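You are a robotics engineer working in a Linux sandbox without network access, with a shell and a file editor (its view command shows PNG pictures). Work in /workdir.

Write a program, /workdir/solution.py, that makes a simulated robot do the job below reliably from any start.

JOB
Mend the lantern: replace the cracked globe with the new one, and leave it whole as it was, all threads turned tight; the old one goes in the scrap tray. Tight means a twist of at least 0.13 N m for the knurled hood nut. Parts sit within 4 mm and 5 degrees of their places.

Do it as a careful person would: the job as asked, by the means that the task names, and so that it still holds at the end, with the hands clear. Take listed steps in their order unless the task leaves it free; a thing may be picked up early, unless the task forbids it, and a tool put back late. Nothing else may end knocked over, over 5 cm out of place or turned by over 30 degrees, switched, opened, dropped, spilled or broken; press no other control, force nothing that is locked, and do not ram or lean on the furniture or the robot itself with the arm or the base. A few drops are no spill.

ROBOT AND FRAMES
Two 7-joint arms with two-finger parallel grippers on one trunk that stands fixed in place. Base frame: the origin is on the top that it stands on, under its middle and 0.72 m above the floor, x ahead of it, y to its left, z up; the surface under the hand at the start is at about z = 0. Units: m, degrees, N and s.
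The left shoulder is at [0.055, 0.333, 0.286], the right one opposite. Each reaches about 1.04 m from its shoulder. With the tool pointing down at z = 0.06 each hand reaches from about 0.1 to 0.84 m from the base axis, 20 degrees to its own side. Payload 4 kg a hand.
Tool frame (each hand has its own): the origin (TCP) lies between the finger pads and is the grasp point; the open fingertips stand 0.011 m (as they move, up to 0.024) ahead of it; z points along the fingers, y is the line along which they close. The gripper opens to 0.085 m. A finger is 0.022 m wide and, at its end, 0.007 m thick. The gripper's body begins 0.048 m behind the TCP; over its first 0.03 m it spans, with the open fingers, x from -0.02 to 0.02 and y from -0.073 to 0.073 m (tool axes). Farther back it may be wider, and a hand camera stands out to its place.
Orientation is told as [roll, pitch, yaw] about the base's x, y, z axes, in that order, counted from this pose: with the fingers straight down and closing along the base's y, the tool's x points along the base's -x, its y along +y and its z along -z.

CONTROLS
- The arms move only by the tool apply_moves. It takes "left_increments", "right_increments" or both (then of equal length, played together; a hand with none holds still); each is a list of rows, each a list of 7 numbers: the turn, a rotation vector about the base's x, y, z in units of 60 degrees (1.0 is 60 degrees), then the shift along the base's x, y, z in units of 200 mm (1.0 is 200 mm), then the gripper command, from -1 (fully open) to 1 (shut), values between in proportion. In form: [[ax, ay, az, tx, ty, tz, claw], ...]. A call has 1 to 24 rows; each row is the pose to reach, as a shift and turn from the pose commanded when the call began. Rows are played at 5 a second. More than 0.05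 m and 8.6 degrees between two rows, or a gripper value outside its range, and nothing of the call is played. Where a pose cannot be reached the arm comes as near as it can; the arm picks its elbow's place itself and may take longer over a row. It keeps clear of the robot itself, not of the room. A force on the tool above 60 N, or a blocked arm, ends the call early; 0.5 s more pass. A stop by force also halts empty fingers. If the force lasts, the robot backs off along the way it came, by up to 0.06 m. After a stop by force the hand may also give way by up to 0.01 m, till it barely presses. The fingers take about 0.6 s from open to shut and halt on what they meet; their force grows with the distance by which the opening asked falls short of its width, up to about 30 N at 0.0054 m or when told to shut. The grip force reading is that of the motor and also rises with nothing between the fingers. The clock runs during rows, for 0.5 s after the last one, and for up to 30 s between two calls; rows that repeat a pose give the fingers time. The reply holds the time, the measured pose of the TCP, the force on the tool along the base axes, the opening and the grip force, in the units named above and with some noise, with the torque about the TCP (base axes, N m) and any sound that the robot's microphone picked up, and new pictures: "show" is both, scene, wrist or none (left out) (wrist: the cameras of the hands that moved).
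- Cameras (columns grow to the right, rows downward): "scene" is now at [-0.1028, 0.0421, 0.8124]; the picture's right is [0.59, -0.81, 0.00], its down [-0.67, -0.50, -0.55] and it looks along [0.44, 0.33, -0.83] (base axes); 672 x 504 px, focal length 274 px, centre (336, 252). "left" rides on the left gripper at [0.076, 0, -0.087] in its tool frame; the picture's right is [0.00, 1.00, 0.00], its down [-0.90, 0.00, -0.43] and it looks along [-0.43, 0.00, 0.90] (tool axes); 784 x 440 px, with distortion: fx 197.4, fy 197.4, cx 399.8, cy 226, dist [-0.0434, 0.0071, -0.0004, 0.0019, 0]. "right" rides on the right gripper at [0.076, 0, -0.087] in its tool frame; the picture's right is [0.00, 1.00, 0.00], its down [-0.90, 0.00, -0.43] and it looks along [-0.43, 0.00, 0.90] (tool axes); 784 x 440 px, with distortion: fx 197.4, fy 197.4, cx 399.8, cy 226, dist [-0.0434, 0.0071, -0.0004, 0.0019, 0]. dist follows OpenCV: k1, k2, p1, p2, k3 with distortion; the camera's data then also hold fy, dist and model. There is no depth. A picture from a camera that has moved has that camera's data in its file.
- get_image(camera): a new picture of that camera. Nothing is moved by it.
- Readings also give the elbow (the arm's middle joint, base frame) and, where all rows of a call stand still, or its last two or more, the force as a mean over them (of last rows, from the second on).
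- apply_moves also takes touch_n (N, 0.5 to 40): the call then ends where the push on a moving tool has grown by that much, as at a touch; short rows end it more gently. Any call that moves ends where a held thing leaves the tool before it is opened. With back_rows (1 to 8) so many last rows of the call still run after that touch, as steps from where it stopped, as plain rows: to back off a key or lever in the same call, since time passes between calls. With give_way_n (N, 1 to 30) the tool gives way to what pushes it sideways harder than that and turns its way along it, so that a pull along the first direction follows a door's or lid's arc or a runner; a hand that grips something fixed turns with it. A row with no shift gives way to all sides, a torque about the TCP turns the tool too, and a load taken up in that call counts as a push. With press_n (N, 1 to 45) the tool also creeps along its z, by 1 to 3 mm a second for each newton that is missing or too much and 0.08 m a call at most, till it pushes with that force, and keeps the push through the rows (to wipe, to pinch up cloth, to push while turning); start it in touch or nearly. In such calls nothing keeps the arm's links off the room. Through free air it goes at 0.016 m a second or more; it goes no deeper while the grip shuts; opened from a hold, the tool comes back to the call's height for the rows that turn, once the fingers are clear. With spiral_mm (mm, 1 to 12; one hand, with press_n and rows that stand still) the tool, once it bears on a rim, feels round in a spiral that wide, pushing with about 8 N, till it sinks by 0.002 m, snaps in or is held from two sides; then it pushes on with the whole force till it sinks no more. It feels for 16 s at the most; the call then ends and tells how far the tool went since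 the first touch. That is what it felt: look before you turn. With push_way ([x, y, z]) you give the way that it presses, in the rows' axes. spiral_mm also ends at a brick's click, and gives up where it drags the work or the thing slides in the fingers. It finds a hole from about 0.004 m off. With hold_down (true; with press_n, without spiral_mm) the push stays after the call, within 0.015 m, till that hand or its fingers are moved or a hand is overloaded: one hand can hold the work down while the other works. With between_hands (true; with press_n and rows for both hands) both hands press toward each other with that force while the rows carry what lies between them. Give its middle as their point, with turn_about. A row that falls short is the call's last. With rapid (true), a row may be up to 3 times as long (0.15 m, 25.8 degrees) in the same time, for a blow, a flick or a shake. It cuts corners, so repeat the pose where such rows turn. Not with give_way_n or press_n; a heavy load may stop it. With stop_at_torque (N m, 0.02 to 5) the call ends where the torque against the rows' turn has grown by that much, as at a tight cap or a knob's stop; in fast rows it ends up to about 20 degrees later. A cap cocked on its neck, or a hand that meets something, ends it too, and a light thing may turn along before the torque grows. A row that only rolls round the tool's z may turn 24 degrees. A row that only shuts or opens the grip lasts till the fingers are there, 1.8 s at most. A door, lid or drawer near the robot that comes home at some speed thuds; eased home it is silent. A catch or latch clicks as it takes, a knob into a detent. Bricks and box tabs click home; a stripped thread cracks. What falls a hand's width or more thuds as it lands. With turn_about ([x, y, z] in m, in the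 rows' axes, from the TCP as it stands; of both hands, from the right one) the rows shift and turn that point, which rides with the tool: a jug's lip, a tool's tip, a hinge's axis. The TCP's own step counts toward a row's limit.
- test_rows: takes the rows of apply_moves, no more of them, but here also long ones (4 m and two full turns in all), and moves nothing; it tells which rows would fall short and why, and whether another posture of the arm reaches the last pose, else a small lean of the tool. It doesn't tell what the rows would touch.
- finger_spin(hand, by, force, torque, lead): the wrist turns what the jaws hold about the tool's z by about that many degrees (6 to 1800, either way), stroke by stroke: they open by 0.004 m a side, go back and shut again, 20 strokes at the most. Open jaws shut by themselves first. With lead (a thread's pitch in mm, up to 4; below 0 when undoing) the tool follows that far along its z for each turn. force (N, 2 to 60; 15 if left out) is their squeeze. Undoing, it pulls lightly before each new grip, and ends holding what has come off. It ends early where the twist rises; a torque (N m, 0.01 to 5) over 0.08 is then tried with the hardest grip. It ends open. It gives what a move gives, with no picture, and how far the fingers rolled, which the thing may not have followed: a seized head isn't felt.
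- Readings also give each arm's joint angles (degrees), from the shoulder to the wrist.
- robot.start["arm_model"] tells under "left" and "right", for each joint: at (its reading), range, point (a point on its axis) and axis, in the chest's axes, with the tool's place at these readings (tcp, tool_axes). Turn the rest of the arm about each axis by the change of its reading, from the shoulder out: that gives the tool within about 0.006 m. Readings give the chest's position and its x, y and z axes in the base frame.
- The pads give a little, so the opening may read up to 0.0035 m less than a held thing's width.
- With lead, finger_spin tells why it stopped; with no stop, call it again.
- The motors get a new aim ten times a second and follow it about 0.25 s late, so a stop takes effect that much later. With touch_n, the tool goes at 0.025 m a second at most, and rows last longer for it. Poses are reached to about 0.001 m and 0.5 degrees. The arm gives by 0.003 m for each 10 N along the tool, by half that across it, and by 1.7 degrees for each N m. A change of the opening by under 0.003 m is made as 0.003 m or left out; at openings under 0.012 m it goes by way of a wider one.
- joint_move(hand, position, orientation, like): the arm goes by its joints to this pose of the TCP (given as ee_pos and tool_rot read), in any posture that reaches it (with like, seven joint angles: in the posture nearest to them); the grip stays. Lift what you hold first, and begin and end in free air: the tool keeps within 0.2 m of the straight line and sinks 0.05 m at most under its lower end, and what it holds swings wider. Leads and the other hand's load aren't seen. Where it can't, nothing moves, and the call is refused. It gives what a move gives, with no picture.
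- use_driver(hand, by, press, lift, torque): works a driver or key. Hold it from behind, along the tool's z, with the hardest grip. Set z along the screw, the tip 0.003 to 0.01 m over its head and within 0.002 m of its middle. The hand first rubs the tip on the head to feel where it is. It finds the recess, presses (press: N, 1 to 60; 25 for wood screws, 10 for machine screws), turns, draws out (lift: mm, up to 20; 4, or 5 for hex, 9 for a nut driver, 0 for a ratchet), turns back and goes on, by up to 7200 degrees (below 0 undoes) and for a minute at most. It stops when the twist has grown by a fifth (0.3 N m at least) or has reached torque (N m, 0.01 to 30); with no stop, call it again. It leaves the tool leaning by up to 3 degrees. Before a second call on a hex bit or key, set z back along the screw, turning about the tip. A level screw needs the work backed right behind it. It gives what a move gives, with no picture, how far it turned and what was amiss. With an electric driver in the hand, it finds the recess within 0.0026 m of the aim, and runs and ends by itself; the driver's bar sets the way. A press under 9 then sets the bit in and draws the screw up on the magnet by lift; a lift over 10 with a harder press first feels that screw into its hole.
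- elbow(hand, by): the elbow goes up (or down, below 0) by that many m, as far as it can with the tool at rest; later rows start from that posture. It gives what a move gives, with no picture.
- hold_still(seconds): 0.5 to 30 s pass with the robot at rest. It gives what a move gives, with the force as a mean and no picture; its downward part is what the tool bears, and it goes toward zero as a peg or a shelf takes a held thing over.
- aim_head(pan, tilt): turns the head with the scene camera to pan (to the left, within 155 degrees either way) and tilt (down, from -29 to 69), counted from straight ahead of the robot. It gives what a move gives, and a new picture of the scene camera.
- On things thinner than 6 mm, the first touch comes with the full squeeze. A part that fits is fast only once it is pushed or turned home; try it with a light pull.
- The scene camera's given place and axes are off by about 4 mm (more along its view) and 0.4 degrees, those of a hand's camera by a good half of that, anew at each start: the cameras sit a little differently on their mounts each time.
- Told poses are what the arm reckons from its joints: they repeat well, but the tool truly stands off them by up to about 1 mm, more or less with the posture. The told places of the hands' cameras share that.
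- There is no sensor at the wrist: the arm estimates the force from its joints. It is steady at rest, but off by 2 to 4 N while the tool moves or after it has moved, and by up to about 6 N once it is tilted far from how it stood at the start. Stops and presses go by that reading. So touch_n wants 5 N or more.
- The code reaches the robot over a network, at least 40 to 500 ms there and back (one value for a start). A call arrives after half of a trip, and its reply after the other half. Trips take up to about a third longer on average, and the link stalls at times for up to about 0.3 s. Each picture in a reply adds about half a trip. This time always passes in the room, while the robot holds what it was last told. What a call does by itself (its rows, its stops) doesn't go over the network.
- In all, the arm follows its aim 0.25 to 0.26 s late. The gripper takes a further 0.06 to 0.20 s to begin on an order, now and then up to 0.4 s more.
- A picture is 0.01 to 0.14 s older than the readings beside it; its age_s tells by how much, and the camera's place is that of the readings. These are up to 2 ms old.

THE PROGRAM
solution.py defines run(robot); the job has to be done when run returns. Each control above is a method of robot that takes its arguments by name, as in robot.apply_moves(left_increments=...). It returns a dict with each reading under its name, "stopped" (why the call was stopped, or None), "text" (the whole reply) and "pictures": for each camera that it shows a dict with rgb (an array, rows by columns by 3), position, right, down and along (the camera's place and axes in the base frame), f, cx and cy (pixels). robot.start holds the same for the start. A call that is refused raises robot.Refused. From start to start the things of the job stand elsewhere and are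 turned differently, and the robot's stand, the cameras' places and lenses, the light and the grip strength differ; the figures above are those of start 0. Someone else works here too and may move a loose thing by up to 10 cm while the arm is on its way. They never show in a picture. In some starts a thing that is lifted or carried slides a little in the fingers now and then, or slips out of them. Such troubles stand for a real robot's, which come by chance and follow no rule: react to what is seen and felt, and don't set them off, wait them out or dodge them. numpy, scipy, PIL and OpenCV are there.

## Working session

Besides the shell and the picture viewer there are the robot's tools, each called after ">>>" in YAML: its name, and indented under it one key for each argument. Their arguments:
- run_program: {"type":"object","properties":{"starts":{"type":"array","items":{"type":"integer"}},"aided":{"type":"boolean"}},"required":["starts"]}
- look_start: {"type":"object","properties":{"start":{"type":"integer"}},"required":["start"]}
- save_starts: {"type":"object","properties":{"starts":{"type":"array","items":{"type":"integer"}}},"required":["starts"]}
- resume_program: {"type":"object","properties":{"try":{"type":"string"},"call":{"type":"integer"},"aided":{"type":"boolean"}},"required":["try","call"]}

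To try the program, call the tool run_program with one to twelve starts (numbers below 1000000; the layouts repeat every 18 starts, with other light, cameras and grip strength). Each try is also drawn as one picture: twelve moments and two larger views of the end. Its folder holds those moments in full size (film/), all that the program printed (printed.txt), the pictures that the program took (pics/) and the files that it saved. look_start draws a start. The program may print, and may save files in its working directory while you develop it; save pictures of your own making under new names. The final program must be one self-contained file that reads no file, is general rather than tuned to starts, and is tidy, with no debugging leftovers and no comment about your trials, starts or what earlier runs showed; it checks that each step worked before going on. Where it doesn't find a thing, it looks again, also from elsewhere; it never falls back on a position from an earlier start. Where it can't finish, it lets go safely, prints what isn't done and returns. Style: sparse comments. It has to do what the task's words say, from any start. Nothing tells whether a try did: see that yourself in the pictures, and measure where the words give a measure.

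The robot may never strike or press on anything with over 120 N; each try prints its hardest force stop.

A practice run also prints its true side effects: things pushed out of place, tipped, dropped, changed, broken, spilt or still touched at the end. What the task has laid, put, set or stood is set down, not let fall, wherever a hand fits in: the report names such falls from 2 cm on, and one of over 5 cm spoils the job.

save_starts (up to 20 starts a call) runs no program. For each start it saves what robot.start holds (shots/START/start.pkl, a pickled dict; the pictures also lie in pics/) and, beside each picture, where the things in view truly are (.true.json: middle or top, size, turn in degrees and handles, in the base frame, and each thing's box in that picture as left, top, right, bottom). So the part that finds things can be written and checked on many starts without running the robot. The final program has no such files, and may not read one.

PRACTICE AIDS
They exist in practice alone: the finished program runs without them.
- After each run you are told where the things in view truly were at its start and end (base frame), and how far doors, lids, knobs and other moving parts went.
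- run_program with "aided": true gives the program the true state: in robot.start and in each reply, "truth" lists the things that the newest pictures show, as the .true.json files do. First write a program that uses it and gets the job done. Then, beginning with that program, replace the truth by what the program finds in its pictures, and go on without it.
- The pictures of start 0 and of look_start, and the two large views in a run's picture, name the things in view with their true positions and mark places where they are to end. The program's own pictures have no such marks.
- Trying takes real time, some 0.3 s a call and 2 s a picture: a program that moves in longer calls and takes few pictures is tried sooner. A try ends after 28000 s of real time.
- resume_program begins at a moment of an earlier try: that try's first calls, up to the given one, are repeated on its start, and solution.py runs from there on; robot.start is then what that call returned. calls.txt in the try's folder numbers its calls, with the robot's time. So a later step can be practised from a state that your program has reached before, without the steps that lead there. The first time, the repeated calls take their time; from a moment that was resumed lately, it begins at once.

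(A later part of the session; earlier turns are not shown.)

View /tmp/a.png

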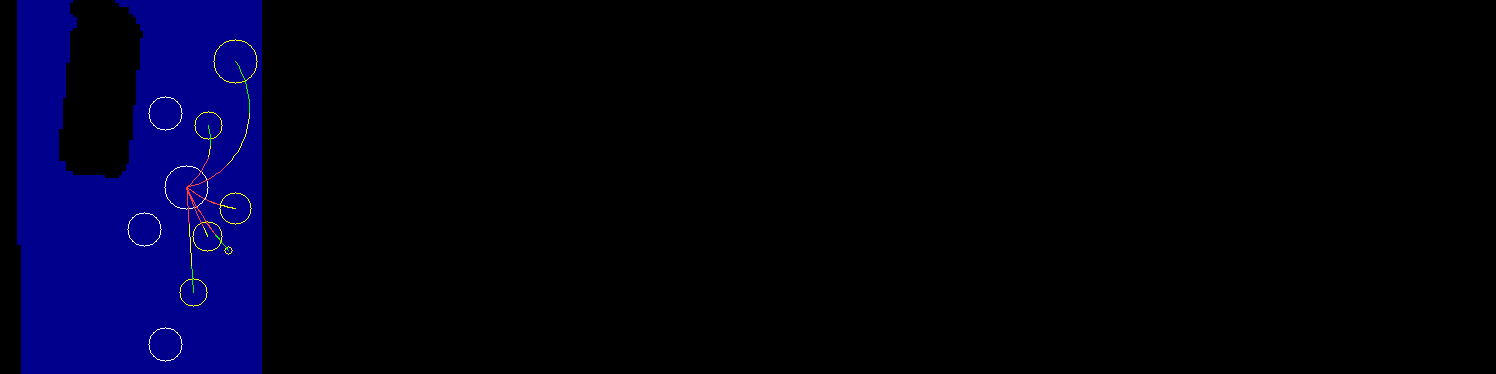

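>>> run_program:
  starts: [38,39,41,43,45,47,62,63,64,65]
  aided: true

```text
start 38: the program ran to its end; ended at 819 s after 364 calls; force stops 0; side effects: none; picture: runs/025_start38/film.png
truly, at the start (base frame, m): globe middle [0.431, 0.263, 0.039], turned -17.0 degrees; globe guard middle [0.311, 0.141, 0.132], turned 45.0 degrees; lantern hood middle [0.311, 0.141, 0.195], turned 45.0 degrees; knurled hood nut middle [0.311, 0.141, 0.221], turned 45.0 degrees; cracked globe middle [0.311, 0.141, 0.129], turned 45.0 degrees; scrap top [0.113, -0.085, 0.004], turned 45.0 degrees; storm lantern middle [0.309, 0.14, 0.11], turned 45.0 degrees; lantern leaflet middle [0.363, 0.551, 0.133], turned 39.0 degrees
truly, at the end (base frame, m): globe middle [0.311, 0.142, 0.129], turned -13.0 degrees; globe guard middle [0.312, 0.141, 0.132], turned 42.0 degrees; lantern hood middle [0.312, 0.142, 0.195], turned 41.0 degrees; knurled hood nut middle [0.312, 0.142, 0.221], turned -89.0 degrees; cracked globe middle [0.114, -0.085, 0.043], turned -21.0 degrees; scrap top [0.113, -0.085, 0.004], turned 45.0 degrees; storm lantern middle [0.31, 0.14, 0.11], turned 45.0 degrees
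#363 [817] tighten() -> True
The lantern is mended.

start 39: the program ran to its end; ended at 852 s after 398 calls; force stops 0; side effects: none; picture: runs/025_start39/film.png
truly, at the start (base frame, m): globe middle [0.153, 0.168, 0.039], turned 96.0 degrees; globe guard middle [0.255, 0.283, 0.132], turned -135.0 degrees; lantern hood middle [0.255, 0.283, 0.195], turned -135.0 degrees; knurled hood nut middle [0.255, 0.283, 0.221], turned -135.0 degrees; cracked globe middle [0.255, 0.283, 0.129], turned -135.0 degrees; scrap top [0.453, 0.509, 0.004], turned -135.0 degrees; lantern leaflet middle [0.396, -0.018, 0.133], turned -126.0 degrees; storm lantern middle [0.256, 0.285, 0.11], turned -135.0 degrees
truly, at the end (base frame, m): globe middle [0.256, 0.282, 0.129], turned 162.0 degrees; globe guard middle [0.254, 0.282, 0.131], turned -147.0 degrees; lantern hood middle [0.255, 0.283, 0.195], turned -136.0 degrees; knurled hood nut middle [0.254, 0.283, 0.221], turned 79.0 degrees; cracked globe middle [0.45, 0.511, 0.043], turned -107.0 degrees; scrap top [0.453, 0.509, 0.004], turned -135.0 degrees; storm lantern middle [0.256, 0.285, 0.11], turned -135.0 degrees; lantern leaflet middle [0.396, -0.018, 0.133], turned -126.0 degrees
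#283 [550] stopped in row 1 (left hand): the held thing left the tool
TROUBLE the hood slipped out of the hand
#300 [578] hunt(hood,[605.7,338.9,31.3]) -> None at [614.0,346.2,0.0]
#380 [771] stopped in row 12 (left hand): the torque grew by the amount asked
#397 [850] tighten() -> True
The lantern is mended.

start 41: the program ran to its end; ended at 861 s after 367 calls; force stops 0; side effects: none; picture: runs/025_start41/film.png
truly, at the start (base frame, m): globe middle [0.181, 0.296, 0.039], turned -3.0 degrees; globe guard middle [0.12, 0.12, 0.132], turned 90.0 degrees; lantern hood middle [0.12, 0.12, 0.195], turned 90.0 degrees; knurled hood nut middle [0.12, 0.12, 0.221], turned 90.0 degrees; cracked globe middle [0.12, 0.12, 0.129], turned 90.0 degrees; scrap top [0.14, -0.18, 0.004], turned 90.0 degrees
truly, at the end (base frame, m): globe middle [0.121, 0.119, 0.129], turned -71.0 degrees; globe guard middle [0.121, 0.121, 0.132], turned 134.0 degrees; lantern hood middle [0.12, 0.119, 0.195], turned 95.0 degrees; knurled hood nut middle [0.12, 0.119, 0.221], turned -35.0 degrees; cracked globe middle [0.141, -0.178, 0.043], turned 105.0 degrees; scrap top [0.14, -0.18, 0.004], turned 90.0 degrees; storm lantern middle [0.12, 0.117, 0.11], turned 90.0 degrees; lantern leaflet middle [-0.123, 0.365, 0.133], turned 83.0 degrees
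#366 [859] tighten() -> True
The lantern is mended.

start 43: the program ran to its end; ended at 852 s after 395 calls; force stops 0; side effects: none; picture: runs/025_start43/film.png
truly, at the start (base frame, m): globe middle [0.105, 0.122, 0.039], turned 74.0 degrees; globe guard middle [0.255, 0.354, 0.132], turned -135.0 degrees; lantern hood middle [0.255, 0.354, 0.195], turned -135.0 degrees; knurled hood nut middle [0.255, 0.354, 0.221], turned -135.0 degrees; cracked globe middle [0.255, 0.354, 0.129], turned -135.0 degrees; scrap top [0.453, 0.58, 0.004], turned -135.0 degrees; lantern leaflet middle [0.407, 0.115, 0.133], turned -138.0 degrees; storm lantern middle [0.256, 0.355, 0.11], turned -135.0 degrees
truly, at the end (base frame, m): globe middle [0.254, 0.354, 0.129], turned 88.0 degrees; globe guard middle [0.254, 0.354, 0.132], turned -127.0 degrees; lantern hood middle [0.254, 0.353, 0.195], turned -134.0 degrees; knurled hood nut middle [0.254, 0.353, 0.221], turned 94.0 degrees; cracked globe middle [0.451, 0.579, 0.043], turned -133.0 degrees; scrap top [0.453, 0.58, 0.004], turned -135.0 degrees; storm lantern middle [0.256, 0.355, 0.11], turned -135.0 degrees; lantern leaflet middle [0.407, 0.115, 0.133], turned -138.0 degrees
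#223 [457] stopped in row 4 (left hand): the held thing left the tool
TROUBLE the globe guard slipped out of the hand
#224 [458] stopped in row 1 (left hand): the held thing left the tool
#236 [478] hunt(globe guard,[634.3,734.9,20.7]) -> None at [641.9,737.1,0.0]
#369 [740] stopped in row 4 (left hand): the torque grew by the amount asked
#394 [850] tighten() -> True
The lantern is mended.

start 45: the program ran to its end; ended at 911 s after 368 calls; force stops 0; side effects: none; picture: runs/025_start45/film.png
truly, at the start (base frame, m): globe middle [0.201, 0.166, 0.039], turned -116.0 degrees; globe guard middle [0.212, -0.042, 0.132], turned 135.0 degrees; lantern hood middle [0.212, -0.042, 0.195], turned 135.0 degrees; knurled hood nut middle [0.212, -0.042, 0.221], turned 135.0 degrees; cracked globe middle [0.212, -0.042, 0.129], turned 135.0 degrees; scrap top [0.438, -0.241, 0.004], turned 135.0 degrees; storm lantern middle [0.214, -0.044, 0.11], turned 135.0 degrees; scrap tray middle [0.438, -0.241, 0.015], turned 135.0 degrees
truly, at the end (base frame, m): globe middle [0.212, -0.044, 0.129], turned -138.0 degrees; globe guard middle [0.212, -0.044, 0.132], turned 133.0 degrees; lantern hood middle [0.212, -0.043, 0.195], turned 137.0 degrees; knurled hood nut middle [0.212, -0.043, 0.221], turned 8.0 degrees; cracked globe middle [0.437, -0.242, 0.043], turned 116.0 degrees; scrap top [0.438, -0.241, 0.004], turned 135.0 degrees; storm lantern middle [0.214, -0.045, 0.11], turned 134.0 degrees
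#343 [783] stopped in row 15 (right hand): the torque grew by the amount asked
#367 [908] tighten() -> True
The lantern is mended.

start 47: the program ran to its end; ended at 838 s after 360 calls; force stops 0; side effects: none; picture: runs/025_start47/film.png
truly, at the start (base frame, m): globe middle [0.125, 0.147, 0.039], turned 74.0 degrees; globe guard middle [0.255, 0.283, 0.132], turned -135.0 degrees; lantern hood middle [0.255, 0.283, 0.195], turned -135.0 degrees; knurled hood nut middle [0.255, 0.283, 0.221], turned -135.0 degrees; cracked globe middle [0.255, 0.283, 0.129], turned -135.0 degrees; scrap top [0.453, 0.509, 0.004], turned -135.0 degrees; lantern leaflet middle [0.341, -0.003, 0.133], turned -120.0 degrees; storm lantern middle [0.256, 0.285, 0.11], turned -135.0 degrees
truly, at the end (base frame, m): globe middle [0.256, 0.283, 0.129], turned 132.0 degrees; globe guard middle [0.255, 0.283, 0.132], turned -127.0 degrees; lantern hood middle [0.255, 0.282, 0.195], turned -135.0 degrees; knurled hood nut middle [0.255, 0.282, 0.221], turned 81.0 degrees; cracked globe middle [0.452, 0.508, 0.043], turned -107.0 degrees; scrap top [0.453, 0.509, 0.004], turned -135.0 degrees; storm lantern middle [0.257, 0.284, 0.11], turned -135.0 degrees; lantern leaflet middle [0.341, -0.003, 0.133], turned -120.0 degrees
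#339 [733] stopped in row 14 (left hand): the torque grew by the amount asked
#359 [836] tighten() -> True
The lantern is mended.

start 62: the program ran to its end; ended at 813 s after 365 calls; force stops 0; side effects: none; picture: runs/025_start62/film.png
truly, at the start (base frame, m): globe middle [0.194, 0.154, 0.039], turned 111.0 degrees; globe guard middle [0.212, -0.042, 0.132], turned 135.0 degrees; lantern hood middle [0.212, -0.042, 0.195], turned 135.0 degrees; knurled hood nut middle [0.212, -0.042, 0.221], turned 135.0 degrees; cracked globe middle [0.212, -0.042, 0.129], turned 135.0 degrees; scrap top [0.438, -0.241, 0.004], turned 135.0 degrees; storm lantern middle [0.214, -0.044, 0.11], turned 135.0 degrees; scrap tray middle [0.438, -0.241, 0.015], turned 135.0 degrees
truly, at the end (base frame, m): globe middle [0.213, -0.043, 0.129], turned 88.0 degrees; globe guard middle [0.213, -0.043, 0.132], turned 135.0 degrees; lantern hood middle [0.212, -0.043, 0.195], turned 136.0 degrees; knurled hood nut middle [0.212, -0.043, 0.221], turned 5.0 degrees; cracked globe middle [0.438, -0.241, 0.043], turned 116.0 degrees; scrap top [0.438, -0.241, 0.004], turned 135.0 degrees; storm lantern middle [0.214, -0.044, 0.11], turned 135.0 degrees
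#364 [811] tighten() -> True
The lantern is mended.

start 63: the program ran to its end; ended at 769 s after 371 calls; force stops 0; side effects: none; picture: runs/025_start63/film.png
truly, at the start (base frame, m): globe middle [0.201, 0.166, 0.039], turned -116.0 degrees; globe guard middle [0.212, -0.042, 0.132], turned 135.0 degrees; lantern hood middle [0.212, -0.042, 0.195], turned 135.0 degrees; knurled hood nut middle [0.212, -0.042, 0.221], turned 135.0 degrees; cracked globe middle [0.212, -0.042, 0.129], turned 135.0 degrees; scrap top [0.438, -0.241, 0.004], turned 135.0 degrees; storm lantern middle [0.214, -0.044, 0.11], turned 135.0 degrees
truly, at the end (base frame, m): globe middle [0.213, -0.042, 0.129], turned -138.0 degrees; globe guard middle [0.212, -0.043, 0.132], turned 117.0 degrees; lantern hood middle [0.213, -0.042, 0.195], turned 135.0 degrees; knurled hood nut middle [0.212, -0.043, 0.221], turned 11.0 degrees; cracked globe middle [0.437, -0.239, 0.043], turned 116.0 degrees; scrap top [0.438, -0.241, 0.004], turned 135.0 degrees; storm lantern middle [0.214, -0.044, 0.11], turned 135.0 degrees
#370 [767] tighten() -> True
The lantern is mended.

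start 64: the program ran to its end; ended at 791 s after 371 calls; force stops 0; side effects: none; picture: runs/025_start64/film.png
truly, at the start (base frame, m): globe middle [0.463, 0.301, 0.039], turned 56.0 degrees; globe guard middle [0.311, 0.142, 0.132], turned 45.0 degrees; lantern hood middle [0.311, 0.142, 0.195], turned 45.0 degrees; knurled hood nut middle [0.311, 0.142, 0.221], turned 45.0 degrees; cracked globe middle [0.311, 0.142, 0.129], turned 45.0 degrees; scrap top [0.113, -0.085, 0.004], turned 45.0 degrees; lantern leaflet middle [0.353, 0.543, 0.133], turned 54.0 degrees; storm lantern middle [0.309, 0.14, 0.11], turned 45.0 degrees
truly, at the end (base frame, m): globe middle [0.311, 0.141, 0.129], turned 3.0 degrees; globe guard middle [0.311, 0.139, 0.132], turned 43.0 degrees; lantern hood middle [0.312, 0.141, 0.195], turned 44.0 degrees; knurled hood nut middle [0.311, 0.141, 0.221], turned -150.0 degrees; cracked globe middle [0.114, -0.083, 0.043], turned -21.0 degrees; scrap top [0.113, -0.085, 0.004], turned 45.0 degrees; storm lantern middle [0.309, 0.14, 0.11], turned 44.0 degrees
#370 [788] tighten() -> True
The lantern is mended.

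start 65: the program ran to its end; ended at 828 s after 385 calls; force stops 0; side effects: none; picture: runs/025_start65/film.png
truly, at the start (base frame, m): globe middle [0.125, 0.147, 0.039], turned 74.0 degrees; globe guard middle [0.255, 0.283, 0.132], turned -135.0 degrees; lantern hood middle [0.255, 0.283, 0.195], turned -135.0 degrees; knurled hood nut middle [0.255, 0.283, 0.221], turned -135.0 degrees; cracked globe middle [0.255, 0.283, 0.129], turned -135.0 degrees; scrap top [0.453, 0.509, 0.004], turned -135.0 degrees; lantern leaflet middle [0.341, -0.003, 0.133], turned -120.0 degrees; storm lantern middle [0.256, 0.285, 0.11], turned -135.0 degrees
truly, at the end (base frame, m): globe middle [0.252, 0.282, 0.129], turned 138.0 degrees; globe guard middle [0.251, 0.282, 0.132], turned -138.0 degrees; lantern hood middle [0.25, 0.282, 0.195], turned -136.0 degrees; knurled hood nut middle [0.251, 0.282, 0.221], turned 82.0 degrees; cracked globe middle [0.452, 0.507, 0.043], turned -108.0 degrees; scrap top [0.453, 0.509, 0.004], turned -135.0 degrees; storm lantern middle [0.253, 0.284, 0.11], turned -136.0 degrees; lantern leaflet middle [0.341, -0.003, 0.133], turned -120.0 degrees
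#134 [290] stopped in row 4 (left hand): the held thing left the tool
TROUBLE the heat baffle slipped out of the hand
#150 [315] hunt(heat baffle,[255.3,283.4,193.0]) -> None at [251.0,282.4,173.0]
#384 [826] tighten() -> True
The lantern is mended.
```

```bash
cd /workdir && rm -rf src_v2 && cp -r src src_v2
for r in runs/025_*; do echo "== $r: line_up $(grep -c ' line_up' $r/log.txt) sight_none $(grep ' sight(' $r/log.txt | grep -c None) elbow $(grep -c ' elbow ' $r/log.txt) joint $(grep -c ' joint ' $r/log.txt)"; grep ' look_in_hand' $r/log.txt | sed 's/.* t\([0-9.]*\) s\([0-9.]*\)>.*/\2\/\1/' | tr '\n' ' '; echo; done
```

```text
== runs/025_start38: line_up 5 sight_none 0 elbow 3 joint 2
0.78/1.1 0.99/0.4 0.87/0.2 0.82/0.5 0.92/0.2 0.79/0.3 0.79/0.9 0.75/0.2 0.95/0.9 0.67/1.1 
== runs/025_start39: line_up 5 sight_none 1 elbow 10 joint 2
0.87/0.9 0.99/0.7 0.69/0.5 0.82/0.5 0.84/0.3 0.38/0.3 0.71/6.1 0.52/0.3 0.83/0.5 0.82/0.9 
== runs/025_start41: line_up 5 sight_none 0 elbow 10 joint 2
0.84/0.1 1.00/1.2 0.83/0.1 0.78/0.9 0.92/0.2 0.62/0.4 0.77/0.7 0.66/0.6 0.92/0.3 0.82/0.4 
== runs/025_start43: line_up 5 sight_none 1 elbow 10 joint 2
0.84/1.6 0.99/1.4 0.79/0.2 0.84/0.9 0.91/1.5 0.66/0.7 0.78/2.3 0.54/1.5 0.88/1.0 0.69/1.0 
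== runs/025_start45: line_up 5 sight_none 1 elbow 4 joint 2
0.79/0.3 1.00/0.5 0.84/0.4 0.86/0.9 0.85/0.2 0.79/0.5 0.87/4.0 0.70/0.6 0.98/0.5 0.74/0.6 
== runs/025_start47: line_up 5 sight_none 0 elbow 7 joint 2
0.89/0.5 0.99/0.5 0.63/0.6 0.87/0.9 0.92/0.3 0.63/0.9 0.76/0.7 0.61/0.2 0.80/0.9 0.63/0.6 
== runs/025_start62: line_up 5 sight_none 0 elbow 5 joint 3
0.89/0.5 1.00/0.7 0.87/0.3 0.85/0.6 0.90/0.2 0.83/0.4 0.84/1.3 0.83/0.4 0.99/0.9 0.85/0.4 
== runs/025_start63: line_up 5 sight_none 0 elbow 2 joint 2
0.77/0.3 1.00/0.9 0.82/0.6 0.82/0.7 0.94/1.0 0.84/0.9 0.84/6.3 0.79/0.4 0.96/1.3 0.84/0.9 
== runs/025_start64: line_up 5 sight_none 0 elbow 10 joint 2
0.86/0.3 1.00/1.0 0.85/0.3 0.74/1.2 0.92/0.3 0.82/0.3 0.71/0.9 0.71/0.6 0.96/0.8 0.79/0.9 
== runs/025_start65: line_up 5 sight_none 1 elbow 12 joint 2
0.80/0.4 1.00/0.9 0.72/0.0 0.87/4.6 0.86/0.4 0.61/0.5 0.77/1.1 0.59/0.9 0.82/0.2 0.53/0.4 
```

```bash
cd /workdir && grep -v '^#[0-9]* \[[0-9]*\] \(apply\|elbow\|finge\|joint\)' runs/025_start65/log.txt | grep -v ' T ' | cut -c1-170 | head -120
```

```text
#15 [33] calibrate([253.0,286.7,0.0]) -> ([254.4,282.9,177.0],(<<run_path>.View object at 0x7,<<run_path>.View object at 0x7,<<run_path>.View object at 0x7)) mount [0.91,
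#33 [61] survey() -> None C [254.4,282.9,0.0] tray [450.9,509.4,4.0] globe [125.4,147.2,0.0]
#38 [77] sight(hood,[254.4,282.9,177.0],0.0200) -> [254.4,282.9,177.0]
#42 [84] over_nut(0.0005,-120.0000) -> None C [254.4,282.9,0.0]
#46 [92] nut_comes_away() -> False
#52 [106] nut_comes_away() -> False
#58 [120] nut_comes_away() -> False
#64 [135] nut_comes_away() -> False
#70 [149] nut_comes_away() -> False
#76 [163] nut_comes_away() -> False
#82 [177] nut_comes_away() -> False
#88 [192] nut_comes_away() -> False
#94 [207] nut_comes_away() -> False
#99 [220] nut_comes_away() -> True
#99 [220] unscrew() -> None
#99 [220] parking_place() -> [554.4,282.9,0.0]
#102 [228] look_in_hand() -> <[554.1,284.2,30.3] t0.4 s0.80> foot [1.9,-0.0,26.3] ax [-0.2,0.3,-57.3]
#104 [233] feel_down(0.0289,0.0120) -> 0.0008
#106 [236] set_down([554.4,282.9,0.0]) -> True
#106 [236] put_aside(hood nut) -> True
#106 [236] stance_to_take(hood,[254.4,282.9,177.0],None) -> St(166,0.0,0)
#113 [245] sight(hood,[254.4,282.9,177.0],0.0200) -> [255.6,282.3,177.0]
#115 [249] feel_down(0.0309,0) -> None
#116 [251] pick(hood,None) -> None
#116 [251] parking_place() -> [634.4,382.9,0.0]
#122 [264] look_in_hand() -> <[633.2,383.4,30.3] t0.9 s1.00> foot [0.3,-0.7,44.4] ax [0.6,0.4,-57.3]
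#124 [269] feel_down(0.0300,0.0120) -> -0.0001
#126 [272] set_down([634.4,382.9,0.0]) -> True
#126 [272] put_aside(hood) -> True
#126 [272] stance_to_take(heat baffle,[254.4,282.9,173.0],None) -> St(166,0.0,0)
#129 [276] sight(heat baffle,[254.4,282.9,173.0],0.0200) -> [255.6,282.4,173.0]
#132 [283] feel_down(0.0296,0) -> None
#133 [284] pick(heat baffle,None) -> None
#133 [284] parking_place() -> [494.4,342.9,0.0]
TROUBLE the heat baffle slipped out of the hand
#136 [293] back_away(heat baffle) -> None
#150 [315] hunt(heat baffle,[255.3,283.4,193.0]) -> None at [251.0,282.4,173.0]
#150 [315] stance_to_take(heat baffle,[251.0,282.4,173.0],None) -> St(166,0.0,0)
#154 [350] sight(heat baffle,[251.0,282.4,173.0],0.0200) -> [251.1,283.2,173.0]
#156 [354] feel_down(0.0301,0) -> None
#157 [355] pick(heat baffle,None) -> None
#157 [355] parking_place() -> [494.4,342.9,0.0]
#161 [365] look_in_hand() -> <[495.2,343.6,28.9] t0.0 s0.72> foot [-0.3,-0.3,41.9] ax [0.2,0.0,-57.3]
#163 [371] feel_down(0.0300,0.0120) -> -0.0007
#165 [373] set_down([494.4,342.9,0.0]) -> True
#165 [373] put_aside(heat baffle) -> True
#165 [373] stance_to_take(globe guard,[254.4,282.9,90.0],None) -> St(236,35,1)
#170 [381] sight(globe guard,[254.4,282.9,90.0],0.0200) -> [252.8,284.8,90.0]
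#172 [386] feel_down(0.0401,0) -> None
#173 [387] pick(globe guard,None) -> None
#173 [387] parking_place() -> [614.4,602.9,0.0]
#178 [404] look_in_hand() -> <[613.0,609.8,28.0] t4.6 s0.87> foot [-41.2,-38.0,87.6] ax [29.0,-0.3,-49.4]
#180 [408] feel_down(0.0302,0.0120) -> -0.0010
#182 [410] set_down([614.4,602.9,0.0]) -> True
#182 [410] put_aside(globe guard) -> True
#184 [413] measure_tray() -> None [451.6,507.1,4.0]
#184 [413] stance_to_take(cracked globe,[254.4,282.9,90.0],[451.6,507.1,4.0]) -> St(256,35,0)
#188 [419] sight(cracked globe,[254.4,282.9,90.0],0.0200) -> [250.5,283.6,90.0]
#190 [424] feel_down(0.0401,0) -> None
#191 [426] pick(cracked globe,[451.6,507.1,4.0]) -> None
#195 [434] look_in_hand() -> <[452.5,506.3,32.3] t0.4 s0.86> foot [-50.1,0.3,70.6] ax [32.9,-0.2,-46.9]
#197 [440] feel_down(0.0495,0.0120) -> -0.0018
#199 [442] set_down([451.6,507.1,4.0]) -> True
#201 [446] measure_tray() -> None [452.4,507.9,4.0]
#202 [446] sight(cracked globe,[451.6,507.1,4.0],0.0300) -> None
#202 [446] scrap(cracked globe) -> True
#207 [453] measure_rod() -> None C [251.5,282.4,0.0]
#207 [453] stance_to_take(new globe,[125.4,147.2,0.0],[251.5,282.4,90.0]) -> St(100,-35,0)
#212 [461] sight(new globe,[125.4,147.2,0.0],0.1400) -> [124.8,148.3,0.0]
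#215 [464] sight(new globe,[124.8,148.3,0.0],0.0200) -> [124.7,148.0,0.0]
#216 [467] feel_down(0.0399,0) -> None
#217 [469] pick(new globe,[251.5,282.4,90.0]) -> None
#221 [476] look_in_hand() -> <[252.8,281.7,241.6] t0.5 s0.61> foot [38.3,-0.6,54.3] ax [-32.4,0.0,-47.2]
#225 [485] line_up(St(166,-35,0),..) -> 0.0163
#226 [488] feel_down(0.0163,0.0060) -> -0.0008
#228 [490] seat() -> True
#229 [490] sits_well(new globe) -> True
#229 [490] put_on(new globe) -> True
#235 [500] measure_rod() -> None C [251.4,282.8,0.0]
#235 [500] stance_to_take(globe guard,[614.4,602.9,0.0],[251.4,282.8,90.0]) -> St(286,35,1)
#240 [509] sight(globe guard,[614.4,602.9,0.0],0.1400) -> [615.0,603.1,0.0]
#242 [511] sight(globe guard,[615.0,603.1,0.0],0.0200) -> [614.5,603.1,0.0]
#244 [517] feel_down(0.0401,0) -> None
#245 [518] pick(globe guard,[251.4,282.8,90.0]) -> None
#250 [527] look_in_hand() -> <[251.6,283.2,241.6] t1.1 s0.77> foot [-46.8,-38.8,81.5] ax [33.3,0.6,-46.6]
#253 [532] line_up(St(236,35,1),..) -> 0.0863
#254 [538] feel_down(0.0863,0.0060) -> -0.0003
#256 [540] seat() -> True
#257 [540] sits_well(globe guard) -> True
#257 [540] put_on(globe guard) -> True
#265 [551] measure_rod() -> None C [251.3,282.5,0.0]
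#265 [551] stance_to_take(heat baffle,[494.4,342.9,0.0],[251.3,282.5,173.0]) -> St(182,0.0,0)
#268 [556] sight(heat baffle,[494.4,342.9,0.0],0.1400) -> [494.6,342.2,0.0]
#270 [558] sight(heat baffle,[494.6,342.2,0.0],0.0200) -> [494.7,342.5,0.0]
#271 [562] feel_down(0.0294,0) -> None
#272 [564] pick(heat baffle,[251.3,282.5,173.0]) -> None
#276 [570] look_in_hand() -> <[251.9,283.2,240.6] t0.9 s0.59> foot [-0.6,-0.3,42.6] ax [-0.6,-0.2,-57.3]
#279 [574] line_up(St(166,0.0,0),..) -> 0.0512
#280 [578] feel_down(0.0512,0.0060) -> -0.0012
#282 [580] seat() -> True
#283 [580] sits_well(heat baffle) -> True
#283 [580] put_on(heat baffle) -> True
#288 [588] measure_rod() -> None C [250.9,282.7,0.0]
#288 [588] stance_to_take(hood,[634.4,382.9,0.0],[250.9,282.7,177.0]) -> St(185,0.0,0)
#291 [593] sight(hood,[634.4,382.9,0.0],0.1400) -> [634.3,383.0,0.0]
#293 [594] sight(hood,[634.3,383.0,0.0],0.0200) -> [634.1,382.9,0.0]
#294 [598] feel_down(0.0297,0) -> None
#295 [600] pick(hood,[250.9,282.7,177.0]) -> None
#300 [607] look_in_hand() -> <[251.6,283.5,242.3] t0.2 s0.82> foot [0.3,-0.4,45.5] ax [0.3,-0.4,-57.3]
#303 [612] line_up(St(166,0.0,0),..) -> 0.0138
#304 [614] feel_down(0.0138,0.0060) -> -0.0001
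#306 [617] seat() -> True
#307 [617] sits_well(hood) -> True
#307 [617] put_on(hood) -> True
#307 [617] stance_to_take(hood nut,[554.4,282.9,0.0],[250.9,282.7,213.0]) -> St(295,0.0,0)
#312 [624] sight(hood nut,[554.4,282.9,0.0],0.1400) -> [555.0,282.4,0.0]
#315 [627] sight(hood nut,[555.0,282.4,0.0],0.0200) -> [554.1,282.8,0.0]
#317 [633] feel_down(0.0298,0) -> None
#318 [634] pick(hood nut,[250.9,282.7,213.0]) -> None
#322 [640] look_in_hand() -> <[250.5,283.0,242.5] t0.4 s0.53> foot [-0.5,0.2,25.8] ax [-0.1,0.0,-57.3]
```

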